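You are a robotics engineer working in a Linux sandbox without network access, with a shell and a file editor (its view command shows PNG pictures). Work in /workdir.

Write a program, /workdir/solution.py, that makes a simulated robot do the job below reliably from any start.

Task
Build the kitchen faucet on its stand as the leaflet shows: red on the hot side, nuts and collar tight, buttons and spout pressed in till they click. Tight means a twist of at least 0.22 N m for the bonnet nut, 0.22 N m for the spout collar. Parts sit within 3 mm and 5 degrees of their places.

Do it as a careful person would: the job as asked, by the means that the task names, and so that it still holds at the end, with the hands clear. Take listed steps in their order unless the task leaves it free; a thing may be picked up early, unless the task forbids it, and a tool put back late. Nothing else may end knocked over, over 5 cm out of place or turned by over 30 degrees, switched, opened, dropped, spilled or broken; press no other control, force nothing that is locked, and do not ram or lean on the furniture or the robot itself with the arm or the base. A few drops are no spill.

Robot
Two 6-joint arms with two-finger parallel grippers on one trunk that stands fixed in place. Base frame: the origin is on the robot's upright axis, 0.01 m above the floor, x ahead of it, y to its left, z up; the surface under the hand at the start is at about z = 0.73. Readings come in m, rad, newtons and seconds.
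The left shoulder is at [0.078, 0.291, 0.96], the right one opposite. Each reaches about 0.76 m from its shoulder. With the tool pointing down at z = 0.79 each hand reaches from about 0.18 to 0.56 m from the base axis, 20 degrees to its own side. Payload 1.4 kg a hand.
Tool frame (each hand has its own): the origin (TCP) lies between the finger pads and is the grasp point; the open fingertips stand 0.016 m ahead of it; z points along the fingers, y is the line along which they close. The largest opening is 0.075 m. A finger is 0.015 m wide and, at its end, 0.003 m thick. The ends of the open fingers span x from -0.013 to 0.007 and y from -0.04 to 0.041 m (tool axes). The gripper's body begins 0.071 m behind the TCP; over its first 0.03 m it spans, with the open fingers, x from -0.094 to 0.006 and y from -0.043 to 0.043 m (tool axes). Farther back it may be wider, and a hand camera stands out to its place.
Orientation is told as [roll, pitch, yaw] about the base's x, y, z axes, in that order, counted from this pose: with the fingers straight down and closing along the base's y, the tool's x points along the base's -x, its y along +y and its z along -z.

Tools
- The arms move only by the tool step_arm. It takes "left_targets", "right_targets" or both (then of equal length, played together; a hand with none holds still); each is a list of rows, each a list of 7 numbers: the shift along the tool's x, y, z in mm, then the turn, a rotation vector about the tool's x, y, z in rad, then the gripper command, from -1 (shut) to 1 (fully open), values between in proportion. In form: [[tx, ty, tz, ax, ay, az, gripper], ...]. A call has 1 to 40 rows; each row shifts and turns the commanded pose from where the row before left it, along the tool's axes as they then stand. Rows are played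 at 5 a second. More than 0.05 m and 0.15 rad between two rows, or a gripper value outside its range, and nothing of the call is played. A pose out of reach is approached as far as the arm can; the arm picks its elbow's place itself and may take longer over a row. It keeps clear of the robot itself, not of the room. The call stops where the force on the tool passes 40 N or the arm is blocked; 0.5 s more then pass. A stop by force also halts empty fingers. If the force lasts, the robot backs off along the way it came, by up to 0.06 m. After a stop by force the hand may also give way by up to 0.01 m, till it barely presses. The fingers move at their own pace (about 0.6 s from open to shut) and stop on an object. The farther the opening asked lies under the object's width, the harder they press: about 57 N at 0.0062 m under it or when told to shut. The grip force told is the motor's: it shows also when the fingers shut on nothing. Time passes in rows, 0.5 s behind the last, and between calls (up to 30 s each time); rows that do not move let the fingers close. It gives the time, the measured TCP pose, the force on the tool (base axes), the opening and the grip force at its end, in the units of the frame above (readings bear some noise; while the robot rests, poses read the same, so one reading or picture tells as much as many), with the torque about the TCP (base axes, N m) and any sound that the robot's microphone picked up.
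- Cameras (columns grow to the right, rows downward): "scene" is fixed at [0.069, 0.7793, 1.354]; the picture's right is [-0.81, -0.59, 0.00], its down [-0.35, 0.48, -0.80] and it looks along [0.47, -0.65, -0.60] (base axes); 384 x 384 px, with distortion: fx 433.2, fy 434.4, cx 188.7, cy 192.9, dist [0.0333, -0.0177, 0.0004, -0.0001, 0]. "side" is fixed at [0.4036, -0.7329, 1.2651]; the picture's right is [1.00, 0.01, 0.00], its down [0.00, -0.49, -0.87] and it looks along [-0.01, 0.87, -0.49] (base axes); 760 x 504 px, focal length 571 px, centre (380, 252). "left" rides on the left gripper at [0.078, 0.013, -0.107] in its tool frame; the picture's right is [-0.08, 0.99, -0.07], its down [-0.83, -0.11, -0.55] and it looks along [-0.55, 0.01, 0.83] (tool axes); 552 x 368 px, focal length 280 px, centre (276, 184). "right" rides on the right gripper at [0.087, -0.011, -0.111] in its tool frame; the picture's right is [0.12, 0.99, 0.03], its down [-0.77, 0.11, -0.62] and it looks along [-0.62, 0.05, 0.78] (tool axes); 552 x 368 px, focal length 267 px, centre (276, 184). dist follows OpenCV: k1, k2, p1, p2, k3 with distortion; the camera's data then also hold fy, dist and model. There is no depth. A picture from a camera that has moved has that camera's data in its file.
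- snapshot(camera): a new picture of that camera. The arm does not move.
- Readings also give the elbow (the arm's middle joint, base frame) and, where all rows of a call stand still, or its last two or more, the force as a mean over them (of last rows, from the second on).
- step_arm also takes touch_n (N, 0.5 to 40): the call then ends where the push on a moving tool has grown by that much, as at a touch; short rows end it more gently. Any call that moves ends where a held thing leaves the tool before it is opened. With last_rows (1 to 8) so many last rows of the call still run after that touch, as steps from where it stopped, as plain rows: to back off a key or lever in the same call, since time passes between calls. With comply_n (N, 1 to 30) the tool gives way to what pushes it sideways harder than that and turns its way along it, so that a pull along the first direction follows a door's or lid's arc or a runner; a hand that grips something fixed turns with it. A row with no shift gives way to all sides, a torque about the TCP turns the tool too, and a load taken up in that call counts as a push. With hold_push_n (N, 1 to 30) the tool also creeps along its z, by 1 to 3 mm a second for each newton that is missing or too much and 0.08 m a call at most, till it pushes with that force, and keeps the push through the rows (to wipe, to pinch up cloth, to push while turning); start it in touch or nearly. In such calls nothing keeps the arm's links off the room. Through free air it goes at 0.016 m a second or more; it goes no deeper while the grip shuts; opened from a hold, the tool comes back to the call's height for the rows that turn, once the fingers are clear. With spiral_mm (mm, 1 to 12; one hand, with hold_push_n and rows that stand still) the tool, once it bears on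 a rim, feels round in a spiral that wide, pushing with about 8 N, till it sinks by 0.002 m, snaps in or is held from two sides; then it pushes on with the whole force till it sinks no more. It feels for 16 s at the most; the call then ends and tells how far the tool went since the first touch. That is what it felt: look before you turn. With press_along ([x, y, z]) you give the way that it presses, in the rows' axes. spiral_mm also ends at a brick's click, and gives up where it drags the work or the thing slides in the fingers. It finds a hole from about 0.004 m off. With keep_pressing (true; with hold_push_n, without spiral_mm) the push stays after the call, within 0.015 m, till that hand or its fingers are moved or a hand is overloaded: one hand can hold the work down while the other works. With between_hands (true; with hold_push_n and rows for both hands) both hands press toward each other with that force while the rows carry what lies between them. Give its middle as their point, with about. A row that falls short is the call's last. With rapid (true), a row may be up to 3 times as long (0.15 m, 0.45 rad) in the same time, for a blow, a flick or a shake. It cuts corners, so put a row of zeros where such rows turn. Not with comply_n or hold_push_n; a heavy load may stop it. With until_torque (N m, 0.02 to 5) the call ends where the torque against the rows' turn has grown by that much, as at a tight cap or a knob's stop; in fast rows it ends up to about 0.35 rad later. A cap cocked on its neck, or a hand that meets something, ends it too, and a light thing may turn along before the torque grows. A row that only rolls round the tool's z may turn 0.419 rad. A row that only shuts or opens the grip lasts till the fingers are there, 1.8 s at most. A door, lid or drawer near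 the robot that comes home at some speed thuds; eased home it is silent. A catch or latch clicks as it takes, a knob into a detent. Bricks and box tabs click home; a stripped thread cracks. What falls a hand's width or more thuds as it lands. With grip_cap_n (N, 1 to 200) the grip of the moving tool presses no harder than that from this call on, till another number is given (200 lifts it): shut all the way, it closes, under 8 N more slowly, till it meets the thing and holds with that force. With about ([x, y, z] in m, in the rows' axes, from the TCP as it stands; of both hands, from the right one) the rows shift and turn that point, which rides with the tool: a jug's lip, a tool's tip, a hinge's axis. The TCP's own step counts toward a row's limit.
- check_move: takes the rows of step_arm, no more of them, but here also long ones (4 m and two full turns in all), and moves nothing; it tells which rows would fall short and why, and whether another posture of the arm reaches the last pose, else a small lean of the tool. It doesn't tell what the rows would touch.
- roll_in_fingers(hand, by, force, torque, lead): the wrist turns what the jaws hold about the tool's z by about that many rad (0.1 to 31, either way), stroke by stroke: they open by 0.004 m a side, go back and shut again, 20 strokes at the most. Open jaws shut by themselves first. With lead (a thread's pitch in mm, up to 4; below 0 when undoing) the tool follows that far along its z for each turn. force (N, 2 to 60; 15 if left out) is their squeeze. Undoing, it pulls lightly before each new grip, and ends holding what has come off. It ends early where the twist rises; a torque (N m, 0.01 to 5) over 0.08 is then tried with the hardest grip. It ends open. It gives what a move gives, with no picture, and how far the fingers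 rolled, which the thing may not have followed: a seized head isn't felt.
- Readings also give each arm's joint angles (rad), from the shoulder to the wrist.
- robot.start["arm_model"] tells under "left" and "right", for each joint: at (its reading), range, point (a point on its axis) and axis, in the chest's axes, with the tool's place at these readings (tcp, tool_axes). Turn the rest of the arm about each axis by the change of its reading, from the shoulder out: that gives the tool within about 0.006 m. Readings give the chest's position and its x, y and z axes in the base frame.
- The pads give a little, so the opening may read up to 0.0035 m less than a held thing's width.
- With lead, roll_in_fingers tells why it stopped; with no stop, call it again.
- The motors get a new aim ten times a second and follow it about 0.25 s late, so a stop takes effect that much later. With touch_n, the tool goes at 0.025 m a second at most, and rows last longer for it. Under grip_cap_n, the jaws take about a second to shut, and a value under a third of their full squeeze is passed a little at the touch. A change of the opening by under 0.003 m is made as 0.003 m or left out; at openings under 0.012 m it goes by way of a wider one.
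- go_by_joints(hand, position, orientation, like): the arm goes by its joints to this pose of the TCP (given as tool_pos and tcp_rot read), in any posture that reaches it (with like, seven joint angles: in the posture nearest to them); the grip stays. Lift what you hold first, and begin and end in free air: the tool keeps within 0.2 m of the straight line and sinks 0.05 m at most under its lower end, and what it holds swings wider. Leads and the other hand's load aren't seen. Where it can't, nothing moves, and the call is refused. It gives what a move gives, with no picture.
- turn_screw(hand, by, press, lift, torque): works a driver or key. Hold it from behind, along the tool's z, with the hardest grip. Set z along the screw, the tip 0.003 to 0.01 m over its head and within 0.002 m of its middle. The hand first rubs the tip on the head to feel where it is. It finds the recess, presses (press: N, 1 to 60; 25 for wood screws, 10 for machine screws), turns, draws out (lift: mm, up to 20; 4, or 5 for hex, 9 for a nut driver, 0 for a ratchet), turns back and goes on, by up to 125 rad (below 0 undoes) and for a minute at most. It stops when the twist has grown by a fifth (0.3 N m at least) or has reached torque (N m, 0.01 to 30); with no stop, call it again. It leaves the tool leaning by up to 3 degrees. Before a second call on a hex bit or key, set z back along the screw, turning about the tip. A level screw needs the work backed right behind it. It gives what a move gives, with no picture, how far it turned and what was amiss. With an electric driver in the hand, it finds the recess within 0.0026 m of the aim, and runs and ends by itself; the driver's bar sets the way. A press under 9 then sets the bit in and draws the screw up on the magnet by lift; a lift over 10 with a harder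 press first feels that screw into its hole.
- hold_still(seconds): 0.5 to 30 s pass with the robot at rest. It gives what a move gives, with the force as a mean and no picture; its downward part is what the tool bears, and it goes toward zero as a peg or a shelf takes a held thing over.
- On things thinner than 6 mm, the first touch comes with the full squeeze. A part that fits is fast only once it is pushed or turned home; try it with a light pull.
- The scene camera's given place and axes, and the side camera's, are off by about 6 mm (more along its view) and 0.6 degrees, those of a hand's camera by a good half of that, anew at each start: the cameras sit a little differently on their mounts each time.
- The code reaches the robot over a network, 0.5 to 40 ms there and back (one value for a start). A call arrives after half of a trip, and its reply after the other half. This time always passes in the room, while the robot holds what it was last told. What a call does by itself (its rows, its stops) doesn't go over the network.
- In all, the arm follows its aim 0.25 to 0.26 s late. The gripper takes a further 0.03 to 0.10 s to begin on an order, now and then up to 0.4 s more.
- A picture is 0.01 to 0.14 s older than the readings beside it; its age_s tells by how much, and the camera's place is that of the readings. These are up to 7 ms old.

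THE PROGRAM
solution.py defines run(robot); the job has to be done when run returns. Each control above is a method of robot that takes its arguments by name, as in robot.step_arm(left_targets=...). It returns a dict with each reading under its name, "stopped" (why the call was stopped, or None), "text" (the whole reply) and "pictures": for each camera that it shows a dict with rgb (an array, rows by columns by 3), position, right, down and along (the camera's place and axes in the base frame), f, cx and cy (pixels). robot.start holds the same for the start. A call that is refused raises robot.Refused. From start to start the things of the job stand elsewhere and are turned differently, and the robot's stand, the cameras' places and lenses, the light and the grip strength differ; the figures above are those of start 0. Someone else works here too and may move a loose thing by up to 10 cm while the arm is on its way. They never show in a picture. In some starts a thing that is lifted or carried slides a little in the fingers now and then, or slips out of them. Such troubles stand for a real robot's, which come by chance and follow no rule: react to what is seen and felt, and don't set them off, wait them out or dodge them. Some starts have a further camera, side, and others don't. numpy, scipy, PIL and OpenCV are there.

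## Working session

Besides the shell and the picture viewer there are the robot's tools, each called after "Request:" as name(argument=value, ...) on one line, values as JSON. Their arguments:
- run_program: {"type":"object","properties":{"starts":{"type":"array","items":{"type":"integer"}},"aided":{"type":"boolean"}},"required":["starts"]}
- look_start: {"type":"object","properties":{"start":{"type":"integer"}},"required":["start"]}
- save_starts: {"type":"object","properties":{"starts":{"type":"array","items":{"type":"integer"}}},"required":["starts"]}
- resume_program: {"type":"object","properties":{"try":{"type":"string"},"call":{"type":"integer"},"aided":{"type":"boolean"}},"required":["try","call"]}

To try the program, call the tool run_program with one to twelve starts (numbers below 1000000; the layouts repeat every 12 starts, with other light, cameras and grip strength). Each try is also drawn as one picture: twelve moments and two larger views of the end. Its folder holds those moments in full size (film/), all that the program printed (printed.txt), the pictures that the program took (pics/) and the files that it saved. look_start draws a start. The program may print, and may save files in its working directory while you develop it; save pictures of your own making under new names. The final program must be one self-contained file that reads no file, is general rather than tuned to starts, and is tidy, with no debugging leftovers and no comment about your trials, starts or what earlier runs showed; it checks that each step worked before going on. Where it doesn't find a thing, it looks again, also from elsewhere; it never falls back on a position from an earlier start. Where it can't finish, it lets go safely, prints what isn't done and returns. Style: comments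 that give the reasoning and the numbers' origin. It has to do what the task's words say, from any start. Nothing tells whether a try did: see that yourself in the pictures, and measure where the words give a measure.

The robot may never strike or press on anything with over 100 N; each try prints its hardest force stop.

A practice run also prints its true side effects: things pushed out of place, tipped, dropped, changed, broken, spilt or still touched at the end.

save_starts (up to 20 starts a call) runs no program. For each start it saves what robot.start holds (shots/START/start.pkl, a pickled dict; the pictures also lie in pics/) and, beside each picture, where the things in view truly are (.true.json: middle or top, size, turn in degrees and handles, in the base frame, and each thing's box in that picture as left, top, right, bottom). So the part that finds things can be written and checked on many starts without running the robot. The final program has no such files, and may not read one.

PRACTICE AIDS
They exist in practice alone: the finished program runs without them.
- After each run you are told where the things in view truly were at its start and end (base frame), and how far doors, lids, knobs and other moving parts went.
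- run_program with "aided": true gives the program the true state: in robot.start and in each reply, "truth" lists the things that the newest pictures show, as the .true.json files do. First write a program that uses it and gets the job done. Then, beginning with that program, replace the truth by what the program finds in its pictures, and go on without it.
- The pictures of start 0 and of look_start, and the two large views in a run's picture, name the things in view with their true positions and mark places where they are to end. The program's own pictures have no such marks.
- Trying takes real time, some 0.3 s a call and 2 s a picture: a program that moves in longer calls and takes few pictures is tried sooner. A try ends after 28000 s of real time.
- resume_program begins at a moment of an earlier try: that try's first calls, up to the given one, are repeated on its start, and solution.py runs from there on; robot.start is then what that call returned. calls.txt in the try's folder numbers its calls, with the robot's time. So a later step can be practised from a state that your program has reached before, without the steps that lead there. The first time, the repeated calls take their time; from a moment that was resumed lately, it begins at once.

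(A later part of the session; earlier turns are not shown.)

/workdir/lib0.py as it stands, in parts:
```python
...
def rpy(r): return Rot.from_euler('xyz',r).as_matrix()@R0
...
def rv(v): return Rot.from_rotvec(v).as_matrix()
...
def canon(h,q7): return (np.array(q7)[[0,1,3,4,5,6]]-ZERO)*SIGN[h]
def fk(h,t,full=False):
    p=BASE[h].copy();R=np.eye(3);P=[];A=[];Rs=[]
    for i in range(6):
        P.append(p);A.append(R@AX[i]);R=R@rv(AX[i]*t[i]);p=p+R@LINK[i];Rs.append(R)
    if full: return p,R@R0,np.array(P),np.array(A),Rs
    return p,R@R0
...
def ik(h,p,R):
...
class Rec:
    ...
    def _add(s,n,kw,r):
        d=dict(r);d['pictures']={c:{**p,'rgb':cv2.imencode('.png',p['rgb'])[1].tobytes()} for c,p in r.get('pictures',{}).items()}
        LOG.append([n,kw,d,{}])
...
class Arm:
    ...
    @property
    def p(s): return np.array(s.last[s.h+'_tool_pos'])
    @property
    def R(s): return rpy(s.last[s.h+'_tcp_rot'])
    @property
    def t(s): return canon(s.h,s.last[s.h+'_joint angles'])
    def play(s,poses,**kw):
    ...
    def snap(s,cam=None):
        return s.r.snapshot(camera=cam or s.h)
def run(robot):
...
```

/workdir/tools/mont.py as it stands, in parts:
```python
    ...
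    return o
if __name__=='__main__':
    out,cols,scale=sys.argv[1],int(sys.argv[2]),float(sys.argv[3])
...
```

Request:
run_program(starts=[0,1,4], aided=true)

```text
start 0: the program ran to its end; ended at 205 s after 199 calls; force stops 0; side effects: none; picture: runs/006_start0/film.png
truly, at the start (base frame, m): deck plate middle [0.591, 0.14, 0.748], turned -79.0 degrees; hot cartridge middle [0.318, 0.411, 0.761], turned 73.0 degrees; trim bell middle [0.548, -0.078, 0.747], turned -118.0 degrees; faucet lever middle [0.342, 0.079, 0.738], turned 149.0 degrees; cold cartridge middle [0.525, 0.473, 0.761], turned -48.0 degrees; trim bell middle [0.397, -0.263, 0.747], turned 13.0 degrees; faucet lever middle [0.37, -0.053, 0.738], turned 108.0 degrees; bonnet nut middle [0.229, 0.372, 0.739], turned -168.0 degrees; hot button middle [0.532, 0.294, 0.736], turned -15.0 degrees; bonnet nut middle [0.386, 0.131, 0.739], turned -21.0 degrees; cold button middle [0.486, 0.432, 0.736], turned -110.0 degrees; spout collar middle [0.408, 0.36, 0.743], turned -81.0 degrees; gooseneck spout middle [0.637, -0.205, 0.821], turned -173.0 degrees
truly, at the end (base frame, m): deck plate middle [0.591, 0.14, 0.748], turned -79.0 degrees; hot cartridge middle [0.318, 0.411, 0.761], turned 73.0 degrees; trim bell middle [0.548, -0.078, 0.747], turned -118.0 degrees; faucet lever middle [0.342, 0.079, 0.738], turned 149.0 degrees; cold cartridge middle [0.525, 0.473, 0.761], turned -48.0 degrees; trim bell middle [0.397, -0.263, 0.747], turned 13.0 degrees; faucet lever middle [0.37, -0.053, 0.738], turned 108.0 degrees; bonnet nut middle [0.229, 0.372, 0.739], turned -168.0 degrees; hot button middle [0.532, 0.294, 0.736], turned -15.0 degrees; bonnet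 nut middle [0.386, 0.131, 0.739], turned -21.0 degrees; cold button middle [0.486, 0.432, 0.736], turned -110.0 degrees; spout collar middle [0.408, 0.36, 0.743], turned -81.0 degrees; gooseneck spout middle [0.637, -0.205, 0.821], turned -173.0 degrees

start 1: the program crashed; ended at 106 s after 101 calls; force stops 0; side effects: none; picture: runs/006_start1/film.png
truly, at the start (base frame, m): deck plate middle [0.61, 0.041, 0.752], turned -86.0 degrees; hot cartridge middle [0.429, 0.2, 0.765], turned -2.0 degrees; trim bell middle [0.409, 0.427, 0.751], turned 92.0 degrees; faucet lever middle [0.658, -0.171, 0.742], turned -84.0 degrees; cold cartridge middle [0.384, 0.283, 0.765], turned -174.0 degrees; trim bell middle [0.438, -0.297, 0.751], turned 77.0 degrees; faucet lever middle [0.35, 0.061, 0.742], turned 110.0 degrees; bonnet nut middle [0.697, 0.403, 0.743], turned 101.0 degrees; hot button middle [0.474, 0.266, 0.74], turned 54.0 degrees; bonnet nut middle [0.5, 0.318, 0.743], turned 116.0 degrees; cold button middle [0.447, 0.291, 0.74], turned -150.0 degrees; spout collar middle [0.39, -0.174, 0.747], turned -42.0 degrees; gooseneck spout middle [0.571, -0.304, 0.825], turned 175.0 degrees
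truly, at the end (base frame, m): deck plate middle [0.61, 0.041, 0.752], turned -86.0 degrees; hot cartridge middle [0.429, 0.2, 0.765], turned -2.0 degrees; trim bell middle [0.409, 0.427, 0.751], turned 92.0 degrees; faucet lever middle [0.658, -0.171, 0.742], turned -84.0 degrees; cold cartridge middle [0.384, 0.283, 0.765], turned -174.0 degrees; trim bell middle [0.438, -0.297, 0.751], turned 77.0 degrees; faucet lever middle [0.35, 0.061, 0.742], turned 110.0 degrees; bonnet nut middle [0.697, 0.403, 0.743], turned 101.0 degrees; hot button middle [0.474, 0.266, 0.74], turned 54.0 degrees; bonnet nut middle [0.5, 0.318, 0.743], turned 116.0 degrees; cold button middle [0.447, 0.291, 0.74], turned -150.0 degrees; spout collar middle [0.39, -0.174, 0.747], turned -42.0 degrees; gooseneck spout middle [0.571, -0.304, 0.825], turned 175.0 degrees; leaflet middle [0.801, 0.136, 0.858], turned -98.0 degrees
Traceback (most recent call last):
  File "solution.py", line 77, in run
    try: main(Rec(robot))
         ~~~~^^^^^^^^^^^^
  File "solution.py", line 104, in main
    A.goj(t0+e*.1*sg);A.goj(t0-e*sg*.012,step=.005);A.snap();LOG[-1][3].update(e=(j,sg))
          ~~^~~~~~~~
TypeError: unsupported operand type(s) for +: 'NoneType' and 'float'

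start 4: the program ran to its end; ended at 195 s after 199 calls; force stops 0; side effects: none; picture: runs/006_start4/film.png
truly, at the start (base frame, m): deck plate middle [0.623, 0.098, 0.75], turned -107.0 degrees; hot cartridge middle [0.253, 0.221, 0.762], turned 6.0 degrees; trim bell middle [0.364, 0.141, 0.748], turned -31.0 degrees; faucet lever middle [0.294, 0.017, 0.74], turned 177.0 degrees; cold cartridge middle [0.562, 0.261, 0.762], turned 89.0 degrees; trim bell middle [0.444, 0.501, 0.748], turned -165.0 degrees; faucet lever middle [0.498, -0.174, 0.74], turned -60.0 degrees; bonnet nut middle [0.621, 0.46, 0.741], turned -140.0 degrees; hot button middle [0.37, 0.202, 0.738], turned -95.0 degrees; bonnet nut middle [0.447, 0.35, 0.741], turned -83.0 degrees; cold button middle [0.48, 0.312, 0.738], turned -136.0 degrees; spout collar middle [0.431, -0.313, 0.745], turned -71.0 degrees; gooseneck spout middle [0.56, -0.291, 0.822], turned 173.0 degrees
truly, at the end (base frame, m): deck plate middle [0.623, 0.098, 0.75], turned -107.0 degrees; hot cartridge middle [0.253, 0.221, 0.762], turned 6.0 degrees; trim bell middle [0.364, 0.141, 0.748], turned -31.0 degrees; faucet lever middle [0.294, 0.017, 0.74], turned 177.0 degrees; cold cartridge middle [0.562, 0.261, 0.762], turned 89.0 degrees; trim bell middle [0.444, 0.501, 0.748], turned -165.0 degrees; faucet lever middle [0.498, -0.174, 0.74], turned -60.0 degrees; bonnet nut middle [0.621, 0.46, 0.741], turned -140.0 degrees; hot button middle [0.37, 0.202, 0.738], turned -95.0 degrees; bonnet nut middle [0.447, 0.35, 0.741], turned -83.0 degrees; cold button middle [0.48, 0.312, 0.738], turned -136.0 degrees; spout collar middle [0.431, -0.313, 0.745], turned -71.0 degrees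; gooseneck spout middle [0.56, -0.291, 0.822], turned 173.0 degrees
```

```bash
cd /workdir; cat > tools/sfm.py <<'E'
import sys;sys.path.insert(0,'/workdir')
from lib0 import *
import scipy.sparse as sp, scipy.sparse.linalg as spl
from scipy.sparse.csgraph import connected_components
def load(run):
    L=pickle.load(open(f'/workdir/runs/{run}/log.pkl','rb'));V=[];last=None
    for i,(n,kw,r,x) in enumerate(L):
        if 'time' in r: last=r;lx=x
        if n=='snapshot':
            h=kw['camera'];p=r['pictures'][h]
            if h in('left','right'):
              V.append(dict(i=i,h=h,rgb=cv2.imdecode(np.frombuffer(p['rgb'],np.uint8),1),C=np.array(p['position']),R=Rot.from_matrix(np.c_[p['right'],p['down'],p['along']]).as_matrix(),f=p['f'],c=np.array([p['cx'],p['cy']]),t=canon(h,last[h+'_joint angles']),tp=np.array(last[h+'_tool_pos']),tR=rpy(last[h+'_tcp_rot']),x=x,tc=ik(h,lx['cp'],lx['cR'])))
    return V
def skew(v):
    S=np.zeros(v.shape+(3,));S[...,0,1]=-v[...,2];S[...,0,2]=v[...,1];S[...,1,2]=-v[...,0];return S-np.swapaxes(S,-1,-2)
if __name__=='__main__':
    V=load(sys.argv[1])
    sift=cv2.SIFT_create(900,contrastThreshold=.012)
    M={}
    for h in set(v['h'] for v in V):
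        g=np.percentile([cv2.cvtColor(v['rgb'],cv2.COLOR_RGB2GRAY) for v in V if v['h']==h],75,axis=0)
        m=(g<125).astype(np.uint8);m[:130]=0
        M[h]=255*(1-cv2.dilate(m,np.ones((15,15))))
    for v in V:
        k,d=sift.detectAndCompute(cv2.cvtColor(v['rgb'],cv2.COLOR_RGB2GRAY),M[v['h']])
        v['k']=(np.array([a.pt for a in k])-v['c']+.25)/v['f'];v['d']=np.sqrt(d/d.sum(1,keepdims=True))
    off=np.cumsum([0]+[len(v['k']) for v in V]);E=[]
    for i,a in enumerate(V):
        for j,b in enumerate(V[:i]):
            S=a['d']@b['d'].T;m=S.argmax(1);s=np.sort(S,1)[:,-2:];D=np.sqrt(np.maximum(2-2*s,1e-9))
            g=np.where((D[:,1]<.75*D[:,0])&(S.argmax(0)[m]==np.arange(len(m))))[0]
            if len(g)<20: continue
            _,inl=cv2.findEssentialMat(a['k'][g],b['k'][m[g]],np.eye(3),cv2.RANSAC,.99,1/280)
            g=g[inl.ravel()>0]
            if len(g)>=18:E+=list(zip(off[i]+g,off[j]+m[g]))
    E=np.array(E);n,lab=connected_components(sp.coo_matrix((np.ones(len(E)),E.T),shape=(off[-1],)*2),directed=False)
    vi=np.repeat(np.arange(len(V)),np.diff(off));K=np.vstack([v['k'] for v in V])
    C=np.array([v['C'] for v in V]);R=np.array([v['R'] for v in V]);C0=C.copy();Ri=R.copy()
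    X=[];ob=[];o=np.argsort(lab);
    for g in np.split(o,np.cumsum(np.bincount(lab))[:-1]):
        if len(g)<4: continue
        u,c=np.unique(vi[g],return_counts=True);g=g[np.isin(vi[g],u[c==1])]
        if len(g)<4 or C[vi[g]].std(0).max()<.02: continue
        d=np.einsum('nij,nj->ni',R[vi[g]],np.c_[K[g],np.ones(len(g))]);d/=np.linalg.norm(d,axis=1)[:,None]
        P=np.eye(3)-d[:,:,None]*d[:,None];x=np.linalg.solve(P.sum(0)+np.diag([0,0,.05]),np.einsum('nij,nj->i',P,C[vi[g]])+[0,0,.05*.75])
        if not .65<x[2]<1 or (((x-C[vi[g]])*d).sum(1)<.1).any(): continue
        ob+=[(len(X),vi[a],a) for a in g];X.append(x)
    X=np.array(X);pi,ci,ki=np.array(ob).T;N=len(V);hi=np.array([v['h']=='right' for v in V]).astype(int)[ci]
    intr=np.zeros((2,4))
    for it in range(40):
        Y=np.einsum('nji,nj->ni',R[ci],X[pi]-C[ci]);u=Y[:,:2]/Y[:,2:];r2=(K[ki]**2).sum(1,keepdims=True)
        r=(u+K[ki]*(intr[hi,:1]+intr[hi,3:]*r2)+intr[hi,1:3]-K[ki])*280
        e=np.linalg.norm(r,axis=1);sc=max(.5,20*.7**it);w=1/np.sqrt(1+(e/sc)**2)
        A=np.zeros((len(u),2,3));A[:,0,0]=A[:,1,1]=1;A[:,:,2]=-u;A*=280/Y[:,2,None,None];A=A@np.swapaxes(R[ci],1,2)
        Ji=np.concatenate([K[ki][:,:,None],np.tile(np.eye(2),(len(u),1,1)),(K[ki]*r2)[:,:,None]],2)*280*(it>20)
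        J=np.concatenate([-A,A@skew(X[pi]-C[ci]),A,Ji],2)*w[:,None,None]
        col=np.c_[ci[:,None]*6+np.arange(6),N*6+8+pi[:,None]*3+np.arange(3),N*6+hi[:,None]*4+np.arange(4)]
        J=sp.csr_matrix((J.ravel(),(np.repeat(np.arange(2*len(u)),13),np.repeat(col[:,None],2,1).ravel())),shape=(2*len(u),N*6+8+3*len(X)))
        pr=np.r_[np.tile([1e2]*3+[1]*3,N),np.ones(8),np.full(3*len(X),10.)]
        g=J.T@(r*w[:,None]).ravel();g[:N*6]+=pr[:N*6]*np.c_[C-C0,Rot.from_matrix(R@np.swapaxes(Ri,1,2)).as_rotvec()].ravel()
        H=(J.T@J+sp.diags(pr)).tocsc();m=N*6+8
        B=H[m:,m:].tobsr((3,3));B.data=np.linalg.inv(B.data);W=H[:m,m:];WB=W@B
        d=-np.linalg.solve((H[:m,:m]-WB@W.T).toarray(),g[:m]-WB@g[m:]);X-=(B@(g[m:]+W.T@d)).reshape(-1,3)
        intr+=d[N*6:].reshape(2,4);d=d[:N*6].reshape(-1,6);C+=d[:,:3];R=Rot.from_rotvec(d[:,3:]).as_matrix()@R
    print(len(X),len(e),np.median(e),intr,np.percentile(np.bincount(ci[e<1],minlength=N),[0,10,50]))
    for k,v in enumerate(V): v['Ct']=C[k];v['Rt']=R[k];v['n']=((ci==k)&(e<1)).sum();del v['d']
    pickle.dump((V,X),open(f'/workdir/runs/{sys.argv[1]}/sfm.pkl','wb'))
E
time python3 tools/sfm.py 006_start0;  python3 tools/sfm.py 006_start4;python3 tools/sfm.py 006_start1
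```

```text
1557 16503 0.37444798258322987 [[0.0129 0.0012 0.0027 0.005 ]
 [0.012  0.001  0.0034 0.0056]] [ 38.  67. 133.]
1562 15823 0.462432950041825 [[ 0.0128 -0.0006  0.0043  0.005 ]
 [ 0.0108  0.0005  0.0018  0.005 ]] [ 42.   77.1 113.5]
568 4547 0.33235115843945073 [[0.0093 0.001  0.0014 0.0036]
 [0.     0.     0.     0.    ]] [11.  40.9 65. ]
real	0m43.563s
user	1m21.413s
sys	0m0.256s
```

```bash
cd /workdir; cat > /tmp/a.py <<'E'
import sys;sys.path.insert(0,'/workdir')
from lib0 import *
from scipy.optimize import least_squares
np.set_printoptions(precision=1)
def grav(h,t):
    p,R,P,A,Rs=fk(h,t,True)
    cs=[(1,(P[1]+P[2])/2,1.2),(2,(P[2]+P[3])/2,.9),(3,(P[3]+P[4])/2,.45),(4,P[4]+R[:,2]*.03,.4),(5,P[4]+R[:,2]*.08,.5)]
    return np.array([sum(A[j]@np.cross(c-P[j],[0,0,-9.81*m]) for k,c,m in cs if k>=j) for j in range(6)])
for run in sys.argv[1:]:
  V,X=pickle.load(open(f'runs/{run}/sfm.pkl','rb'))
  for h in ('left','right'):
    W=[v for v in V if v['h']==h and v['n']>50]
    if not W: continue
    mp=np.mean([v['tR'].T@(v['C']-v['tp']) for v in W],0);mR=Rot.from_matrix([v['tR'].T@v['R'] for v in W]).mean().as_matrix()
    for v in W: v['g']=grav(h,v['t'])
    def res(x,mode):
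        o=[]
        for v in W:
            t=v['t']+x[13:19]+(mode>0)*x[19:25]*v['g']+(mode>1)*x[25:31]*np.tanh(v['g']/.02)+(mode>2)*x[31:37]*np.sign(v['tc']-v['t'])
            p,R=fk(h,t);C=p+R@(mp+x[7:10]);Rc=R@rv(x[10:13])@mR
            G=rv(x[:3]);Ct=G@(v['Ct']-[.4,.1,1])*(1+x[6])+[.4,.1,1]+x[3:6]
            o.append(np.r_[Ct-C,Rot.from_matrix(G@v['Rt']@Rc.T).as_rotvec()*.3]*1000)
        return np.r_[np.ravel(o),x*10,x[7:10]*200,x[10:13]*100]
    for mode in range(4):
        r=least_squares(res,np.zeros(37),args=(mode,));e=r.fun[:len(W)*6].reshape(-1,6)
        print(run,h,mode,e.std(0)/[1,1,1,.3,.3,.3],'mount',r.x[7:13]*1000,*[r.x[13+6*k:19+6*k]*1000 for k in range(mode+1)])
    if run.endswith('0'):
      for v,a in zip(W,e):
        if 'e' in v['x']: print(v['x']['e'],a/[1,1,1,.3,.3,.3],v['g'])
E
python3 /tmp/a.py 006_start0 006_start4
```

```text
006_start0 left 0 [0.7 0.9 0.8 3.6 4.7 7.1] mount [ 1.3  0.9 -4.   0.9  2.7 -0.2] [  7.9   5.9   2.1 -26.4  27.3 -19. ]
006_start0 left 1 [0.6 0.8 0.8 2.9 4.1 7. ] mount [ 1.4  0.9 -2.6 -0.5  0.5 -0.2] [  8.1   4.2  30.  -22.3  27.5 -18.9] [-0.   0.8 -6.6 18.4 39.7  0. ]
006_start0 left 2 [0.7 0.8 0.8 2.9 4.1 7. ] mount [ 1.4  0.9 -2.6 -0.8  0.4 -0.2] [  8.1   2.   15.9 -23.9  27.4 -19. ] [-0.   0.7 -6.9 17.2 28.6  0. ] [ 0.   2.  15.9  1.6  1.3  0. ]
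006_start0 left 3 [0.6 0.7 0.6 2.  3.1 4.4] mount [ 1.6  1.2 -3.1 -1.   0.2 -0.3] [  7.8   1.1   0.2 -22.8  26.1 -17.7] [ 0.   1.3 -0.5  9.2 23.   0. ] [-0.   1.1  0.2  2.6  0.  -0. ] [-1.1 -1.7 -0.5 -2.4 -3.2 -5.2]
(0, 1) [ 0.6 -0.4  0.1  0.5 -3.6  5.7] [ 0.   9.9  4.5  0.1 -0.  -0. ]
(0, -1) [ 0.2 -1.5  0.1 -0.  -3.5  1.3] [ 0.   9.9  4.5  0.1 -0.  -0. ]
(1, 1) [-0.2 -1.   0.5  1.7  2.6  2.3] [ 0.   9.9  4.5  0.1 -0.   0. ]
(1, -1) [0.1 0.6 0.8 0.  0.6 6.6] [ 0.   9.7  4.6  0.1 -0.  -0. ]
(2, 1) [-0.3 -0.7  0.1  0.   1.2  2. ] [ 0.   9.7  4.6  0.1 -0.   0. ]
(2, -1) [0.6 0.3 0.4 0.2 0.2 6.7] [ 0.   9.7  4.6  0.1 -0.  -0. ]
(3, 1) [ 0.3 -0.9 -0.3  1.6 -2.   2.7] [ 0.   9.7  4.6  0.1 -0.   0. ]
(3, -1) [-0.  -1.2  0.5  0.4  0.5  2.6] [ 0.   9.7  4.6  0.2 -0.   0. ]
(4, 1) [ 0.2  0.4  0.  -0.5  1.3  6.5] [ 0.   9.7  4.6  0.2 -0.   0. ]
(4, -1) [ 0.2  0.2  0.3 -0.4  2.8  7.3] [ 0.   9.7  4.6  0.2 -0.  -0. ]
(5, 1) [-0.2  0.   0.2  3.6  1.8 -3.3] [ 0.   9.7  4.6  0.2 -0.   0. ]
(5, -1) [ 0.3  1.2  0.5  2.9 -0.8  1.8] [ 0.   9.7  4.6  0.1 -0.   0. ]
006_start0 right 0 [0.9 1.1 0.6 4.4 4.5 8.5] mount [ 3.9 -0.3 -7.4  2.4 -7.3  0.4] [ 13.5   5.8  11.  -45.4 -19.1 -37.1]
006_start0 right 1 [1.  1.1 0.6 3.5 4.2 8.3] mount [ 4.  -0.3 -5.7  2.7 -9.7  0.4] [ 13.7  20.7  -0.2 -48.2 -18.8 -37.3] [-0.   0.1  2.4 10.7 50.3  0. ]
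006_start0 right 2 [1.  1.1 0.6 3.5 4.1 8.3] mount [ 4.  -0.3 -5.7  2.8 -9.7  0.4] [ 13.7  10.3   0.4 -24.2 -18.9 -37.3] [-0.   0.   2.3 10.9 30.4  0. ] [  0.   10.3   0.4 -24.2   2.1   0. ]
006_start0 right 3 [0.6 0.5 0.5 1.7 3.  3.8] mount [ 3.8 -0.6 -6.1  3.2 -8.9  0.5] [ 14.6   6.1 -13.  -18.5 -20.2 -38.3] [ 0.   0.5  5.6 -0.1 19.4  0. ] [  0.    6.1 -13.  -18.5   0.3  -0. ] [-2.8 -1.9 -0.8 -2.9 -3.6 -7.2]
006_start4 left 0 [0.7 0.8 0.9 3.4 4.2 5.9] mount [-1.7  0.3 -1.5  0.7 -7.4 -0.3] [ -5.3  -2.3   1.2  -8.3 -10.5  13.7]
006_start4 left 1 [0.7 0.8 0.8 2.2 3.7 5.6] mount [-1.5  0.3  0.2 -0.8 -9.8 -0.3] [ -5.6   0.3  14.5  -5.8 -10.2  13.8] [-0.   0.4 -3.4 19.4 44.3  0. ]
006_start4 left 2 [0.7 0.8 0.8 2.2 3.7 5.6] mount [-1.5  0.3  0.2 -0.8 -9.8 -0.3] [ -5.6   0.2   7.3  -2.4 -10.3  13.8] [-0.   0.4 -3.5 19.4 47.3 -0. ] [-0.   0.2  7.3 -3.4 -0.4  0. ]
006_start4 left 3 [0.6 0.7 0.7 1.6 2.7 3.5] mount [-1.1  0.4 -0.3 -0.4 -9.6 -0.3] [-5.7 -2.4  3.4 -0.6 -9.2 14.6] [ 0.   1.  -2.1 12.3 36.  -0. ] [-0.  -2.4  3.4 -2.  -1.2 -0. ] [-1.4 -1.7 -0.6 -2.2 -2.8 -4.2]
006_start4 right 0 [0.9 0.9 0.7 3.3 3.9 6.9] mount [ 2.8  1.2  0.6 -0.8  6.9 -1.4] [-5.2 10.6  9.9 -1.1 -7.1 69.4]
006_start4 right 1 [0.9 0.9 0.7 2.7 3.6 6.7] mount [ 2.9  1.2  2.1  0.   5.  -1.4] [-4.9 27.1 16.4 -4.8 -6.4 69.1] [ 0.  -0.2 -1.4 12.5 36.   0. ]
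006_start4 right 2 [0.9 0.9 0.7 2.7 3.6 6.7] mount [ 2.9  1.2  2.1  0.1  4.8 -1.4] [-4.9 13.8  8.9 -2.5 -6.5 69.1] [-0.  -0.2 -1.7 12.8 19.6 -0. ] [ 0.  13.8  8.9 -2.5  2.   0. ]
006_start4 right 3 [0.7 0.5 0.5 1.6 2.3 3. ] mount [ 3.   1.2  2.3  0.1  5.3 -1.4] [-3.9  8.6 -5.2  0.8 -9.4 69.1] [-0.   1.   2.3  6.9 16.5  0. ] [ 0.   8.6 -5.2  0.8  0.8  0. ] [-2.4 -2.  -0.3 -2.  -3.3 -5.5]
```

```bash
cd /workdir; python3 - <<'E'
s=open('/tmp/a.py').read()
s=s.replace("(mode>0)*x[19:25]*v['g']+(mode>1)*x[25:31]*np.tanh(v['g']/.02)+(mode>2)*x[31:37]*np.sign(v['tc']-v['t'])","x[19:25]*v['g']+x[25:31]*F[mode][0](v)+x[31:37]*F[mode][1](v)")
s=s.replace("for run in","lin=lambda v:(v['tc']-v['t'])/.02;sg=lambda v:np.sign(v['tc']-v['t']);z=lambda v:0;mv=lambda v:np.clip(v['dt']/.01,-1,1);gs=lambda v:np.tanh(v['g']/.05)\nF=[(sg,z),(lin,z),(mv,z),(lin,mv),(sg,lin)]\nfor run in")
s=s.replace("    W=[v for v in V if v['h']==h and","    for a,b in zip(V,V[1:]): b['dt']=b['t']-a['t'] if a['h']==b['h'] and 'e' not in b['x'] else np.sign(b['tc']-b['t'])\n    W=[v for v in V[1:] if v['h']==h and")
s=s.replace("range(4):","range(5):").replace("'mount',r.x[7:13]*1000,","").replace("for k in range(mode+1)","for k in (1,2,3)").replace("run.endswith('0')","0")
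open('/tmp/b.py','w').write(s)
E
python3 /tmp/b.py 006_start0 006_start4
```

```text
006_start0 left 0 [0.6 0.7 0.6 2.  3.2 4.5] [ 0.   1.4 -0.3 11.7 22.9 -0. ] [-1.  -1.7 -0.4 -2.3 -3.2 -5.2] [0. 0. 0. 0. 0. 0.]
006_start0 left 1 [0.6 0.6 0.6 1.4 2.5 3.1] [-0.   1.1  0.6  9.9 14.6  0. ] [-8.9 -1.4 -1.2 -2.5 -3.4 -3.4] [0. 0. 0. 0. 0. 0.]
006_start0 left 2 [0.5 0.7 0.7 2.1 3.3 4.3] [-0.   1.2 -1.6 11.8 21.   0. ] [-1.4 -1.6 -0.5 -2.1 -3.3 -5.4] [0. 0. 0. 0. 0. 0.]
006_start0 left 3 [0.5 0.6 0.6 1.4 2.4 3.1] [ 0.   1.1 -0.6 10.7 14.2  0. ] [-6.3 -0.9 -1.  -3.  -3.8 -3.3] [-0.9 -0.8 -0.4  0.7  0.3 -0.3]
006_start0 left 4 [0.5 0.6 0.6 1.4 2.3 3.1] [ 0.   1.2 -0.3 10.3 14.   0. ] [ 0.9 -1.5 -0.7  0.7  0.4  0.6] [-12.5  -0.4  -0.6  -3.   -3.7  -3.7]
006_start0 right 0 [0.6 0.5 0.5 1.7 3.  3.8] [ 0.   0.5  5.4  0.1 22.2  0. ] [-2.8 -1.9 -0.7 -2.9 -3.6 -7.2] [0. 0. 0. 0. 0. 0.]
006_start0 right 1 [0.6 0.6 0.4 1.5 2.  3.2] [-0.   0.5  6.1  1.6 18.2  0. ] [-10.   -1.3  -1.4  -2.5  -3.   -4. ] [0. 0. 0. 0. 0. 0.]
006_start0 right 2 [0.5 0.5 0.6 1.6 2.7 3.7] [ 0.   0.4  7.6 -4.2 23.2  0. ] [-3.1 -2.3 -1.8 -3.7 -4.  -7.3] [0. 0. 0. 0. 0. 0.]
006_start0 right 3 [0.5 0.5 0.5 1.3 1.7 2.9] [-0.   0.5  8.1 -1.6 17.8 -0. ] [-3.5 -0.7 -0.7 -2.1 -3.2 -4.2] [-2.3 -1.4 -1.5 -1.3 -0.1  0.4]
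006_start0 right 4 [0.6 0.6 0.4 1.4 1.9 3. ] [-0.   0.8  9.3  1.6 17.8 -0. ] [-1.6 -3.6 -2.3  0.6 -0.8  0.7] [-4.8  1.   0.5 -3.  -2.5 -4.2]
006_start4 left 0 [0.7 0.7 0.7 1.6 2.7 3.5] [ 0.   1.  -2.4 11.8 27.8 -0. ] [-1.4 -1.7 -0.6 -2.3 -2.7 -4.3] [0. 0. 0. 0. 0. 0.]
006_start4 left 1 [0.5 0.6 0.7 1.3 2.3 2.5] [-0.   0.8 -1.7 10.2 18.9 -0. ] [-7.9 -1.2 -1.2 -2.1 -2.8 -2.7] [0. 0. 0. 0. 0. 0.]
006_start4 left 2 [0.6 0.7 0.7 1.6 2.6 3.6] [-0.   0.9 -2.7 11.2 29.1 -0. ] [-1.2 -1.8 -0.8 -2.5 -3.  -4.3] [0. 0. 0. 0. 0. 0.]
006_start4 left 3 [0.5 0.6 0.7 1.3 2.2 2.4] [-0.   1.  -0.7  9.4 18.4  0. ] [-6.7  0.3 -0.8 -2.1 -3.1 -3. ] [-0.5 -2.2 -0.5  0.   0.2  0.5]
006_start4 left 4 [0.6 0.6 0.7 1.3 2.3 2.4] [-0.   1.  -1.  10.3 18.7  0. ] [-0.1 -1.8 -0.4  0.6  0.2  0.4] [-7.6  0.1 -0.8 -2.5 -3.  -2.9]
006_start4 right 0 [0.7 0.5 0.5 1.6 2.3 3. ] [ 0.   1.   2.3  6.9 23.1  0. ] [-2.4 -2.  -0.3 -2.  -3.4 -5.5] [0. 0. 0. 0. 0. 0.]
006_start4 right 1 [0.5 0.6 0.5 1.2 1.6 2.7] [ 0.   1.1 -1.   9.3 19.5  0. ] [-8.4 -1.2 -0.2 -1.5 -2.9 -3.5] [0. 0. 0. 0. 0. 0.]
006_start4 right 2 [0.7 0.5 0.5 1.5 2.4 3.2] [-0.   1.   1.9  8.  14.9  0. ] [-2.3 -2.2 -0.8 -1.9 -3.7 -5.5] [0. 0. 0. 0. 0. 0.]
006_start4 right 3 [0.5 0.5 0.5 1.1 1.5 2.1] [-0.   1.1  0.9  8.5 18.8 -0. ] [-4.6  0.9  1.3 -1.3 -3.1 -5.7] [-1.6 -3.1 -1.8 -0.2 -0.1  3.9]
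006_start4 right 4 [0.5 0.5 0.5 1.1 1.4 2.2] [ 0.   1.3  3.4  8.5 19.1 -0. ] [-1.6 -3.  -1.9 -0.3  0.   3.6] [-4.2  0.8  1.6 -1.3 -3.  -5.5]
```

```bash
cd /workdir; python3 - <<'E'
import pickle,numpy as np
L=pickle.load(open('runs/005_start2/log.pkl','rb'))
Q=np.array([r['left_joint angles'] for n,k,r,x in L[1:]])
for j in (0,1,3,4,5): print(j,' '.join(str(int(round(a))) for a in (Q[:70,j]-Q[0,j])*1000))
print([r['left_tool_pos'][1] for n,k,r,x in L[1:30]])
E
```

```text
0 0 -5 -5 -5 -5 -7 -7 -7 -8 -8 -12 -14 -12 -12 -12 -12 -12 -12 -12 -14 -14 -14 -14 -12 -12 -12 -14 -14 -15 -14 -15 -15 -15 -15 -14 -14 -14 -14 -15 -14 -14 -14 -12 -10 -10 -10 -10 -12 -14 -14 -14 -12 -14 -14 -12 -12 -14 -14 -14 -14 -14 -12 -10 -12 -10 -8 -10 -10 -10 -8
1 0 -1 -1 -1 4 4 4 4 4 4 4 4 4 7 7 7 19 19 19 32 32 32 32 32 32 32 32 32 42 42 42 44 44 44 49 49 49 49 49 49 49 49 49 49 49 49 49 49 49 47 47 47 47 47 47 47 47 47 47 47 47 47 47 47 44 44 44 44 44 44
3 0 0 0 0 0 18 18 18 26 26 26 26 26 26 26 26 26 26 26 26 28 28 26 26 26 28 30 30 30 30 30 30 33 33 33 51 51 51 49 49 49 47 47 47 44 44 44 42 42 42 37 37 37 37 37 37 32 32 32 37 37 37 37 37 37 37 37 37 35 35
4 0 -14 -16 -16 -14 -14 -16 -16 -16 -17 -17 -17 -23 -23 -23 -19 -19 -19 -26 -26 -26 -24 -24 -24 -26 -26 -26 -21 -19 -21 -23 -23 -23 -23 -23 -23 -21 -21 -21 -21 -21 -21 -21 -21 -21 -21 -21 -21 -28 -28 -28 -28 -28 -28 -26 -26 -26 -19 -19 -19 -19 -19 -19 -23 -23 -23 -23 -23 -23 -21
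5 0 0 2 0 0 0 -3 -3 2 2 2 -3 -9 -9 -9 -10 -10 -10 -10 -10 -7 -5 -5 -3 -5 -3 -3 -5 -3 2 2 2 2 2 2 2 7 7 5 5 5 5 2 2 0 0 0 -2 -5 -5 -9 -7 -9 -7 -7 -7 -10 -5 -5 -5 -5 -5 -5 -5 -5 -3 -3 -3 0 -2
[0.3033, 0.3061, 0.3059, 0.3061, 0.3058, 0.3062, 0.3061, 0.306, 0.3074, 0.3076, 0.3089, 0.3077, 0.3074, 0.3073, 0.3071, 0.3063, 0.3066, 0.3065, 0.3067, 0.3079, 0.3084, 0.3086, 0.3082, 0.3082, 0.3078, 0.3082, 0.3084, 0.3084, 0.3087]
```

```bash
cd /workdir; python3 - <<'E'
s=open('tools/sfm.py').read()
s=s.replace("r2=(K[ki]**2).sum(1,keepdims=True)","r2=(u**2).sum(1,keepdims=True)").replace("r=(u+K[ki]*(intr","r=(u+u*(intr").replace("[K[ki][:,:,None],np.tile","[u[:,:,None],np.tile").replace("(K[ki]*r2)[:,:,None]],2)*280*(it>20)","(u*r2)[:,:,None]],2)*280*(it>12)").replace("range(40)","range(60)")
open('tools/sfm.py','w').write(s)
E
python3 tools/sfm.py 006_start0 &  python3 tools/sfm.py 006_start4; wait;  python3 /tmp/b.py 006_start0 006_start4 | grep -E "t 1 "
```

```text
1562 15823 0.4563220888762184 [[-0.0002 -0.      0.001  -0.0005]
 [-0.0011 -0.0001 -0.0003 -0.0007]] [ 42.   77.1 113. ]
1557 16503 0.3704044717703077 [[-0.0002  0.0007 -0.0002 -0.0002]
 [-0.0009  0.0001 -0.0002 -0.0001]] [ 37.   65.6 134. ]
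006_start0 left 1 [0.5 0.6 0.6 1.5 2.4 2.5] [-0.   0.8 -1.3  9.2  9.8  0. ] [-7.8 -1.4 -1.2 -2.6 -3.9 -3.4] [0. 0. 0. 0. 0. 0.]
006_start0 right 1 [0.5 0.6 0.4 1.4 1.8 2.4] [-0.   0.5  5.3 -3.4 19.7  0. ] [-9.3 -1.3 -1.4 -2.8 -2.9 -3.7] [0. 0. 0. 0. 0. 0.]
006_start4 left 1 [0.5 0.5 0.6 1.1 2.  2.2] [ 0.   0.5 -3.7  8.  10.6  0. ] [-8.4 -1.2 -1.3 -2.2 -3.2 -2.6] [0. 0. 0. 0. 0. 0.]
006_start4 right 1 [0.4 0.5 0.4 1.2 1.5 1.9] [ 0.   1.1 -2.2  4.8 14.9  0. ] [-8.4 -1.2 -0.3 -1.8 -2.9 -3.2] [0. 0. 0. 0. 0. 0.]
```

```bash
cd /workdir; mkdir -p src dev
cat > src/00_head.py <<'E'
"""Builds the kitchen faucet on its stand."""
import cv2
import numpy as np
from scipy import ndimage
from scipy.spatial.transform import Rotation

MM = 0.001
UP = np.array([0.0, 0.0, 1.0])


class Trouble(Exception):
    """A step did not work; the text says what was seen or felt."""


E
cat > src/10_kin.py <<'E'
# ---------------------------------------------------------------------------------------------
# Poses (4 x 4 matrices, singly or stacked) and the arm's kinematics
# ---------------------------------------------------------------------------------------------

def pose(shift=(0, 0, 0), turn=(0, 0, 0)):
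    T = np.eye(4)
    T[:3, :3] = cv2.Rodrigues(np.array(turn, float))[0]
    T[:3, 3] = shift
    return T


def spin(axis, angle):
    """Turns about the x (0), y (1) or z (2) axis, one for each angle."""
    angle = np.asarray(angle, float)
    T = np.zeros(angle.shape + (4, 4))
    a, b = (axis + 1) % 3, (axis + 2) % 3
    T[..., axis, axis] = T[..., 3, 3] = 1
    T[..., a, a] = T[..., b, b] = np.cos(angle)
    T[..., b, a] = np.sin(angle)
    T[..., a, b] = -np.sin(angle)
    return T


def inv(T):
    return np.linalg.inv(T)


def apply(T, points):
    return np.asarray(points) @ T[:3, :3].T + T[:3, 3]


def norm(v):
    return np.linalg.norm(v, axis=-1)


def unit(v):
    return v / np.maximum(norm(v), 1e-12)[..., None]


def wrap(angle, period=2 * np.pi):
    return (angle + period / 2) % period - period / 2


def rotvec(R):
    return Rotation.from_matrix(R).as_rotvec()


def yaw_of(T):
    return np.arctan2(T[1, 0] - T[0, 1], T[0, 0] + T[1, 1])


def lean_of(T):
    return np.arccos(np.clip(T[2, 2], -1, 1))


def gap(A, B):
    """Shift and turn, in the outer frame's axes, that bring pose A to pose B."""
    return np.r_[B[:3, 3] - A[:3, 3], rotvec(B[:3, :3] @ A[:3, :3].T)]


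def moved(T, step):
    """The inverse of gap: pose T shifted, and turned about its own origin."""
    out = pose(T[:3, 3] + step[:3], step[3:] if len(step) > 3 else (0, 0, 0))
    out[:3, :3] = out[:3, :3] @ T[:3, :3]
    return out


# The chain below is robot.start["arm_model"] brought to the posture with the upper arm upright,
# the forearm ahead and the fingers down. Angles are counted from there, alike for both arms.
FINGERS_DOWN = np.diag([-1.0, 1.0, -1.0, 1.0])
JOINT_AXES = (2, 1, 1, 1, 0, 2)
LINKS = np.array([[20, 0, 0], [0, 0, 264], [245, 0, 60], [0, 0, -74], [0, 0, 0],
                  [-44, 0, -166.3]]) * MM
JOINTS = [0, 1, 3, 4, 5, 6]  # the third of the seven readings is a blank
JOINT_ZERO = np.array([0, 0, 1, 1, 1, 0]) * np.pi / 2
JOINT_SIGN = {"left": np.array([-1, 1, 1, 1, 1, 1]), "right": np.array([1, 1, 1, 1, -1, -1])}


def chain(base, q):
    """The frames of the six joints, then that of the tool."""
    T, frames = pose(base), []
    for i in range(6):
        T = T @ spin(JOINT_AXES[i], q[..., i])
        frames.append(T)
        T = T @ pose(LINKS[i])
    return frames + [T @ FINGERS_DOWN]


def forward(base, q):
    return chain(base, q)[-1]


def jacobian(base, q, point=None):
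    """Shift of a point on the hand (the TCP if left out) and turn, per turn of each joint."""
    frames = chain(base, q)
    point = frames[-1][:3, 3] if point is None else point
    axes = np.array([F[:3, a] for F, a in zip(frames, JOINT_AXES)])
    levers = point - np.array([F[:3, 3] for F in frames[:6]])
    return np.vstack([np.cross(axes, levers).T, axes.T])


def inverse(base, T):
    """Joint angles (elbow up) for tool poses; NaN where the arm is too short.

    The last two axes meet in a point that lies in the arm's upright plane, which gives a
    closed form."""
    M = (T @ FINGERS_DOWN)[..., :3, :3]
    wrist = T[..., :3, 3] - M @ LINKS[5] - base
    q1 = np.arctan2(wrist[..., 1], wrist[..., 0])
    N = spin(2, -q1)[..., :3, :3] @ M
    pitch = np.arctan2(N[..., 0, 2], N[..., 2, 2])
    q5 = -np.arcsin(np.clip(N[..., 1, 2], -1, 1))
    q6 = np.arctan2(N[..., 1, 0], N[..., 1, 1])
    out = np.hypot(wrist[..., 0], wrist[..., 1]) - LINKS[0, 0] - LINKS[3, 2] * np.sin(pitch)
    up = wrist[..., 2] - LINKS[3, 2] * np.cos(pitch)
    upper, fore = norm(LINKS[1]), norm(LINKS[2])
    with np.errstate(invalid="ignore"):
        bend = np.arccos((out ** 2 + up ** 2 - upper ** 2 - fore ** 2) / (2 * upper * fore))
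    q2 = np.arctan2(out, up) - np.arctan2(fore * np.sin(bend), upper + fore * np.cos(bend))
    q3 = bend - np.arctan2(LINKS[2, 0], LINKS[2, 2])
    return np.stack([q1, q2, q3, pitch - q2 - q3, q5, q6], axis=-1)


E
cat > src/20_arm.py <<'E'
# ---------------------------------------------------------------------------------------------
# One soft arm
# ---------------------------------------------------------------------------------------------

# Measured on this kind of arm, joint by joint from the shoulder out.
FRICTION = np.array([7, 20, 16, 13, 13, 13]) * 1e-3  # rad by which a joint trails its aim
DROOP = np.array([0, 3, 5, -1, 0, 0]) * 1e-3         # rad by which it rests past its aim
STIFFNESS = np.array([80, 80, 80, 10, 10, 10.0])     # N m per rad between aim and motor
WINDUP = np.array([0.06, 0.06, 0.06, 0.12, 0.16, 0.16])  # gear twist per rad of that lag
BACKLASH = np.array([2.3, 0, 0, 0, 0, 0]) * 1e-3     # play that gravity does not take up
WRIST_SAG = 0.010     # rad by which the wrist gives when the hand is held out level
SHOULDER_SAG = 0.012  # rad per metre that the wrist stands out from the shoulder
OPENING = 0.075


def sag(q):
    pitch = q[1] + q[2] + q[3]
    out = LINKS[1, 2] * np.sin(q[1]) + LINKS[2, 0] * np.cos(q[1] + q[2])
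    return np.array([0, SHOULDER_SAG * out, 0, -WRIST_SAG * np.sin(pitch),
                     -0.7 * WRIST_SAG * np.sin(q[4]) * np.cos(pitch), 0])


class Arm:
    """Keeps the motors' aim, the readings and the calibration of one arm.

    The aim is worked out joint by joint, so that friction can be allowed for and a push is
    a pure force; step_arm gets the tool poses that belong to those joint angles."""

    def __init__(self, robot, side):
        self.robot, self.side = robot, side
        model = robot.start["arm_model"][side]
        self.base = np.array(robot.start["chest position"]) + [*model["point"][0][:2], 0]
        ends = (np.array(model["range"])[JOINTS].T - JOINT_ZERO) * JOINT_SIGN[side]
        self.low, self.high = ends.min(axis=0), ends.max(axis=0)
        self.offset = np.zeros(6)   # true angle minus reading, from the calibration
        self.mount = None           # the camera's pose in the tool frame
        self.kick = np.array([1.6 * FRICTION, 1.6 * FRICTION])  # least pulse that moves: -, +
        self.grip = 1.0
        self.sounds = []
        self.read(robot.start)
        self.aim = self.motors.copy()

    def read(self, reply):
        """Takes in a reply's readings."""
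        self.reply = reply
        side = self.side
        self.motors = (np.array(reply[side + "_joint angles"])[JOINTS] - JOINT_ZERO) \
            * JOINT_SIGN[side]
        self.told = pose(reply[side + "_tool_pos"],
                         Rotation.from_euler("xyz", reply[side + "_tcp_rot"]).as_rotvec()) \
            @ FINGERS_DOWN
        self.width = reply[side + "_width"]
        self.force = np.array(reply[side + "_wrist_force"])

    @property
    def q(self):
        """Best estimate of the true joint angles."""
        lag = self.aim - self.motors
        return (self.motors + self.offset + sag(self.motors) - WINDUP * lag
                - BACKLASH * np.clip(lag / (0.7 * FRICTION), -1, 1))

    @property
    def tool(self):
        return forward(self.base, self.q)

    def motors_for(self, q):
        return q - self.offset - sag(q)

    def slack(self, q):
        """How far (rad) true joint angles stay from the joints' ends and a straight elbow."""
        m = q - self.offset
        straight = q[..., 2] + np.arctan2(LINKS[2, 0], LINKS[2, 2]) - 0.25
        least = np.minimum(np.minimum(m - self.low, self.high - m).min(axis=-1), straight)
        return np.nan_to_num(least, nan=-1.0)

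    def play(self, aims, grips=None, **options):
        """Sends motor aims, one a row."""
        grips = [self.grip] * len(aims) if grips is None else grips
        for first in range(0, len(aims), 40):
            rows, before = [], forward(self.base, self.aim)
            for aim, grip in zip(aims[first:first + 40], grips[first:first + 40]):
                self.aim, self.grip = np.clip(aim, self.low + 0.004, self.high - 0.004), grip
                after = forward(self.base, self.aim)
                step = inv(before) @ after
                rows.append([*map(float, step[:3, 3] / MM), *map(float, rotvec(step[:3, :3])),
                             float(grip)])
                before = after
            self.read(self.robot.step_arm(**{self.side + "_targets": rows}, **options))

    def follow(self, path, relax=True):
        """Runs through true joint angles, each joint's aim leading by its friction."""
        path = np.array([self.motors_for(q) for q in path])
        steps = np.diff(path, axis=0, prepend=[self.motors])
        lead, aims = np.zeros(6), []
        for m, step in zip(path, steps):
            lead = np.clip(lead + step / 0.002, -1, 1)
            aims.append(m - DROOP + FRICTION * lead)
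        if relax:
            aims += [aims[-1], path[-1] - DROOP]
        self.play(self.spaced(aims))

    def spaced(self, aims):
        """Adds rows where a step would pass step_arm's 0.05 m and 0.15 rad."""
        out = [self.aim]
        for aim in aims:
            count = 1
            while True:
                part = np.linspace(out[-1], aim, count + 1)
                T = forward(self.base, part)
                step = inv(T[:-1]) @ T[1:]
                if norm(step[:, :3, 3]).max() < 0.048 and \
                        norm(rotvec(step[:, :3, :3])).max() < 0.145:
                    break
                count += 1
            out += list(part[1:])
        return out[1:]

    def line(self, goal, step=0.02):
        """True joint angles along the straight way from here to a tool pose."""
        here = self.tool
        way = gap(here, goal)
        count = int(max(norm(way[:3]) / step, norm(way[3:]) / (4 * step))) + 1
        return inverse(self.base, np.array([moved(here, way * k / count)
                                            for k in range(1, count + 1)]))

    def nudge(self, change):
        """Moves joints by a few mrad. A steady aim would stick and then jump; a pulse of
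        one row moves a joint by about 0.43 of what it has beyond the breakaway."""
        before, way = self.motors.copy(), (change > 0).astype(int)
        size = np.abs(change)
        used = size > 0
        pulse = self.kick[way, range(6)] + size + np.minimum(1.3 * size, 0.008 + 0.2 * size)
        rest = before - DROOP
        self.play(self.spaced([rest + np.sign(change) * pulse, rest + change]))
        short = size - (self.motors - before) * np.sign(change)
        self.kick[way, range(6)] += used * np.clip(0.7 * short, -0.003, 0.003)

    def settle(self, goal, within=1.5 * MM, tries=5):
        """Corrects by the readings until the tool is at a pose."""
        for _ in range(tries):
            miss = gap(self.tool, goal)
            if norm(miss[:3]) < within and norm(miss[3:]) < 0.02:
                return
            change = inverse(self.base, goal) - self.q
            self.nudge(np.where(np.abs(change) > 0.0015, change, 0))

    def set_grip(self, width, **options):
        self.play([self.aim], [np.clip(2 * width / OPENING - 1, -1, 1)], **options)

    def look(self):
        picture = self.robot.snapshot(camera=self.side)["pictures"][self.side]
        return View(picture, self)


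E
cat > src/30_view.py <<'E'
class View:
    """A picture and its camera's pose (columns: right, down, along)."""

    def __init__(self, picture, arm):
        self.rgb = np.ascontiguousarray(picture["rgb"])
        self.f = picture["f"]
        self.centre = np.array([picture["cx"], picture["cy"]]) - 0.5  # in pixel indices
        axes = np.column_stack([picture["right"], picture["down"], picture["along"]])
        if arm.mount is None:
            arm.mount = inv(arm.told) @ pose(picture["position"], rotvec(axes))
        self.arm, self.q, self.width = arm, arm.q, arm.width
        self.pose = arm.tool @ arm.mount

E
cat > dev/rec.py <<'E'

# ---- development only
import pickle, time, traceback
np.set_printoptions(precision=4,suppress=True,linewidth=170)
LOG=[];_T0=time.time();_F=[]
def dbg(*a):
    if not _F: _F.append(open('dbg.txt','w'))
    print(f'[{len(LOG)-1} {time.time()-_T0:.0f}s]',*a,file=_F[0],flush=True)
class Rec:
    def __init__(s,r): s._r=r;s.start=r.start;s.Refused=r.Refused;s._add('start',{},r.start)
    def _add(s,n,kw,r):
        d=dict(r);d['pictures']={c:{**p,'rgb':cv2.imencode('.png',p['rgb'])[1].tobytes()} for c,p in r.get('pictures',{}).items()}
        LOG.append([n,kw,d,{}])
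        ex=[l for l in r['text'].split('\n') if not l.startswith(('time','left_','right_','chest','left joints','right joints','taken'))]
        if ex or r['stopped']: dbg('   >>',n,r['stopped'],ex)
    def __getattr__(s,n):
        def f(**kw):
            r=getattr(s._r,n)(**kw);s._add(n,kw,r);return r
        return f
_look=Arm.look
def _look2(self,*a,**k):
    v=_look(self,*a,**k);LOG[-1][3].update(side=self.side,q=v.q.copy(),offset=self.offset.copy(),mount=self.mount.copy(),width=v.width,aim=self.aim.copy(),motors=self.motors.copy(),pose=v.pose.copy());v.call=len(LOG)-1;return v
Arm.look=_look2
def run(robot):
    try: main(Rec(robot))
    finally: pickle.dump(LOG,open('log.pkl','wb'))
E
cat > tools/build.sh <<'E'
cd /workdir; cat src/*.py > sol.py
if [ -n "$1" ]; then cat sol.py dev/rec.py "$@" > solution.py; else cp sol.py solution.py; fi
python3 -m py_compile solution.py
E
cat > dev/m1.py <<'E'
def main(robot):
    T=robot.start['truth']
    L,R=Arm(robot,'left'),Arm(robot,'right')
    def park(A): A.follow([np.array([.9 if A.side=='left' else -.9,0,0,-.15,0,0])])
    def lookat(A,c,d,dyaw,tilt,ax=(-.3,0,.95),tag=None):
        c=np.array(c);az=np.arctan2(*(c-A.base)[1::-1])
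        for tl in np.arange(tilt,1.,.05):
            G=spin(2,az+dyaw)@spin(1,-tl)@FINGERS_DOWN
            G[:3,3]=c-G[:3,:3]@(np.array(ax)*d+[.08,0,-.11])
            q=inverse(A.base,G)
            if A.slack(q)>.06: break
        else: dbg('no',c);return
        if G[2,3]<.79: dbg('low',G[2,3]);return
        A.follow([q]);v=A.look();LOG[-1][3]['tag']=tag;dbg(tag,gap(A.tool,G)*1000)
    def up(A): A.follow([A.q+[0,-.2,0,0,0,0]])
    park(R);park(L)
    get=lambda n,k=0:[t for t in T if t['name']==n][k]['centre']
    for A,n,c in ((L,'hc',get('hot cartridge')),(L,'col',get('spout collar')),(L,'cb',get('cold button')),(L,'nut',[.386,.131,.739]),(L,'lever',[.342,.079,.738]),(R,'lever',[.37,-.053,.738]),(R,'bell',[.397,-.263,.747])):
        if A is R and n=='lever': park(L)
        lookat(A,c,.3,0,0,tag=n)
        for dy,tl,d in ((-1.2,0,.21),(-.5,.4,.22),(0,-.2,.21),(.5,.6,.24),(1.2,.2,.21)):
            lookat(A,c,d+(.03 if n=='cb' else 0),dy,tl,tag=n)
        up(A)
    for dy,tl,d in ((-.8,.5,.36),(0,.6,.32),(.7,.5,.34)):
        lookat(R,np.array(get('gooseneck spout'))+[0,0,0],d,dy,tl,tag='spout')
    up(R);park(R)
    # one hand seen by the other
    for k,(yaw,w) in enumerate(((0,.075),(-1.3,.075),(1.0,.075),(0,.0),(-1.3,0))):
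        G=pose([.36,.03,.87])@spin(2,yaw)@FINGERS_DOWN
        L.follow([inverse(L.base,G)]);L.set_grip(w)
        for dy,tl in ((-.4,.95),(.3,.95)):
            lookat(R,[.37,.03,.93],.32,dy,tl,tag='hand')
    park(R)
    # press on the table
    G=pose([.36,.26,.76])@spin(1,-.2)@FINGERS_DOWN
    L.follow([inverse(L.base,moved(G,[0,0,.1]))])
    L.follow(L.line(G));dbg('arrive',gap(L.tool,G)*1000)
    for k in range(5):
        L.settle(G,0,1);dbg('settle',gap(L.tool,G)*1000)
    L.follow(L.line(moved(G,[0,0,-.025]),.004))
    m=L.motors.copy()
    for F in (0,3,6,10,15,20,25,30,35,40,45,50):
        L.play(L.spaced([m-DROOP+jacobian(L.base,L.q).T@[0,0,-F,0,0,0]/STIFFNESS]*2))
        dbg(F,L.force,L.reply['left_ft_torque'],(L.aim-L.motors)*1000,L.tool[:3,3])
        if L.reply['stopped']:break
    L.read(robot.hold_still(seconds=1));dbg(L.force,L.told[:3,3])
    L.read(robot.step_arm(left_targets=[[0,0,-40,0,0,0,1]]*2));dbg(L.force,L.told[:3,3])
    for p in ([.36,.26,.86],[.36,.26,.86],[.38,.28,.86],[.38,.28,.9]):
        L.read(robot.go_by_joints(hand='left',position=p,orientation=[0,0,0]));dbg(p,L.reply['time'],L.told[:3,3],(inverse(L.base,pose(p)@FINGERS_DOWN)-L.motors)*1000)
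        L.read(robot.step_arm(left_targets=[[0,0,0,0,0,0,1]]*2));dbg(L.force,L.told[:3,3])
E
bash tools/build.sh dev/m1.py
```

```text
(no output)
```

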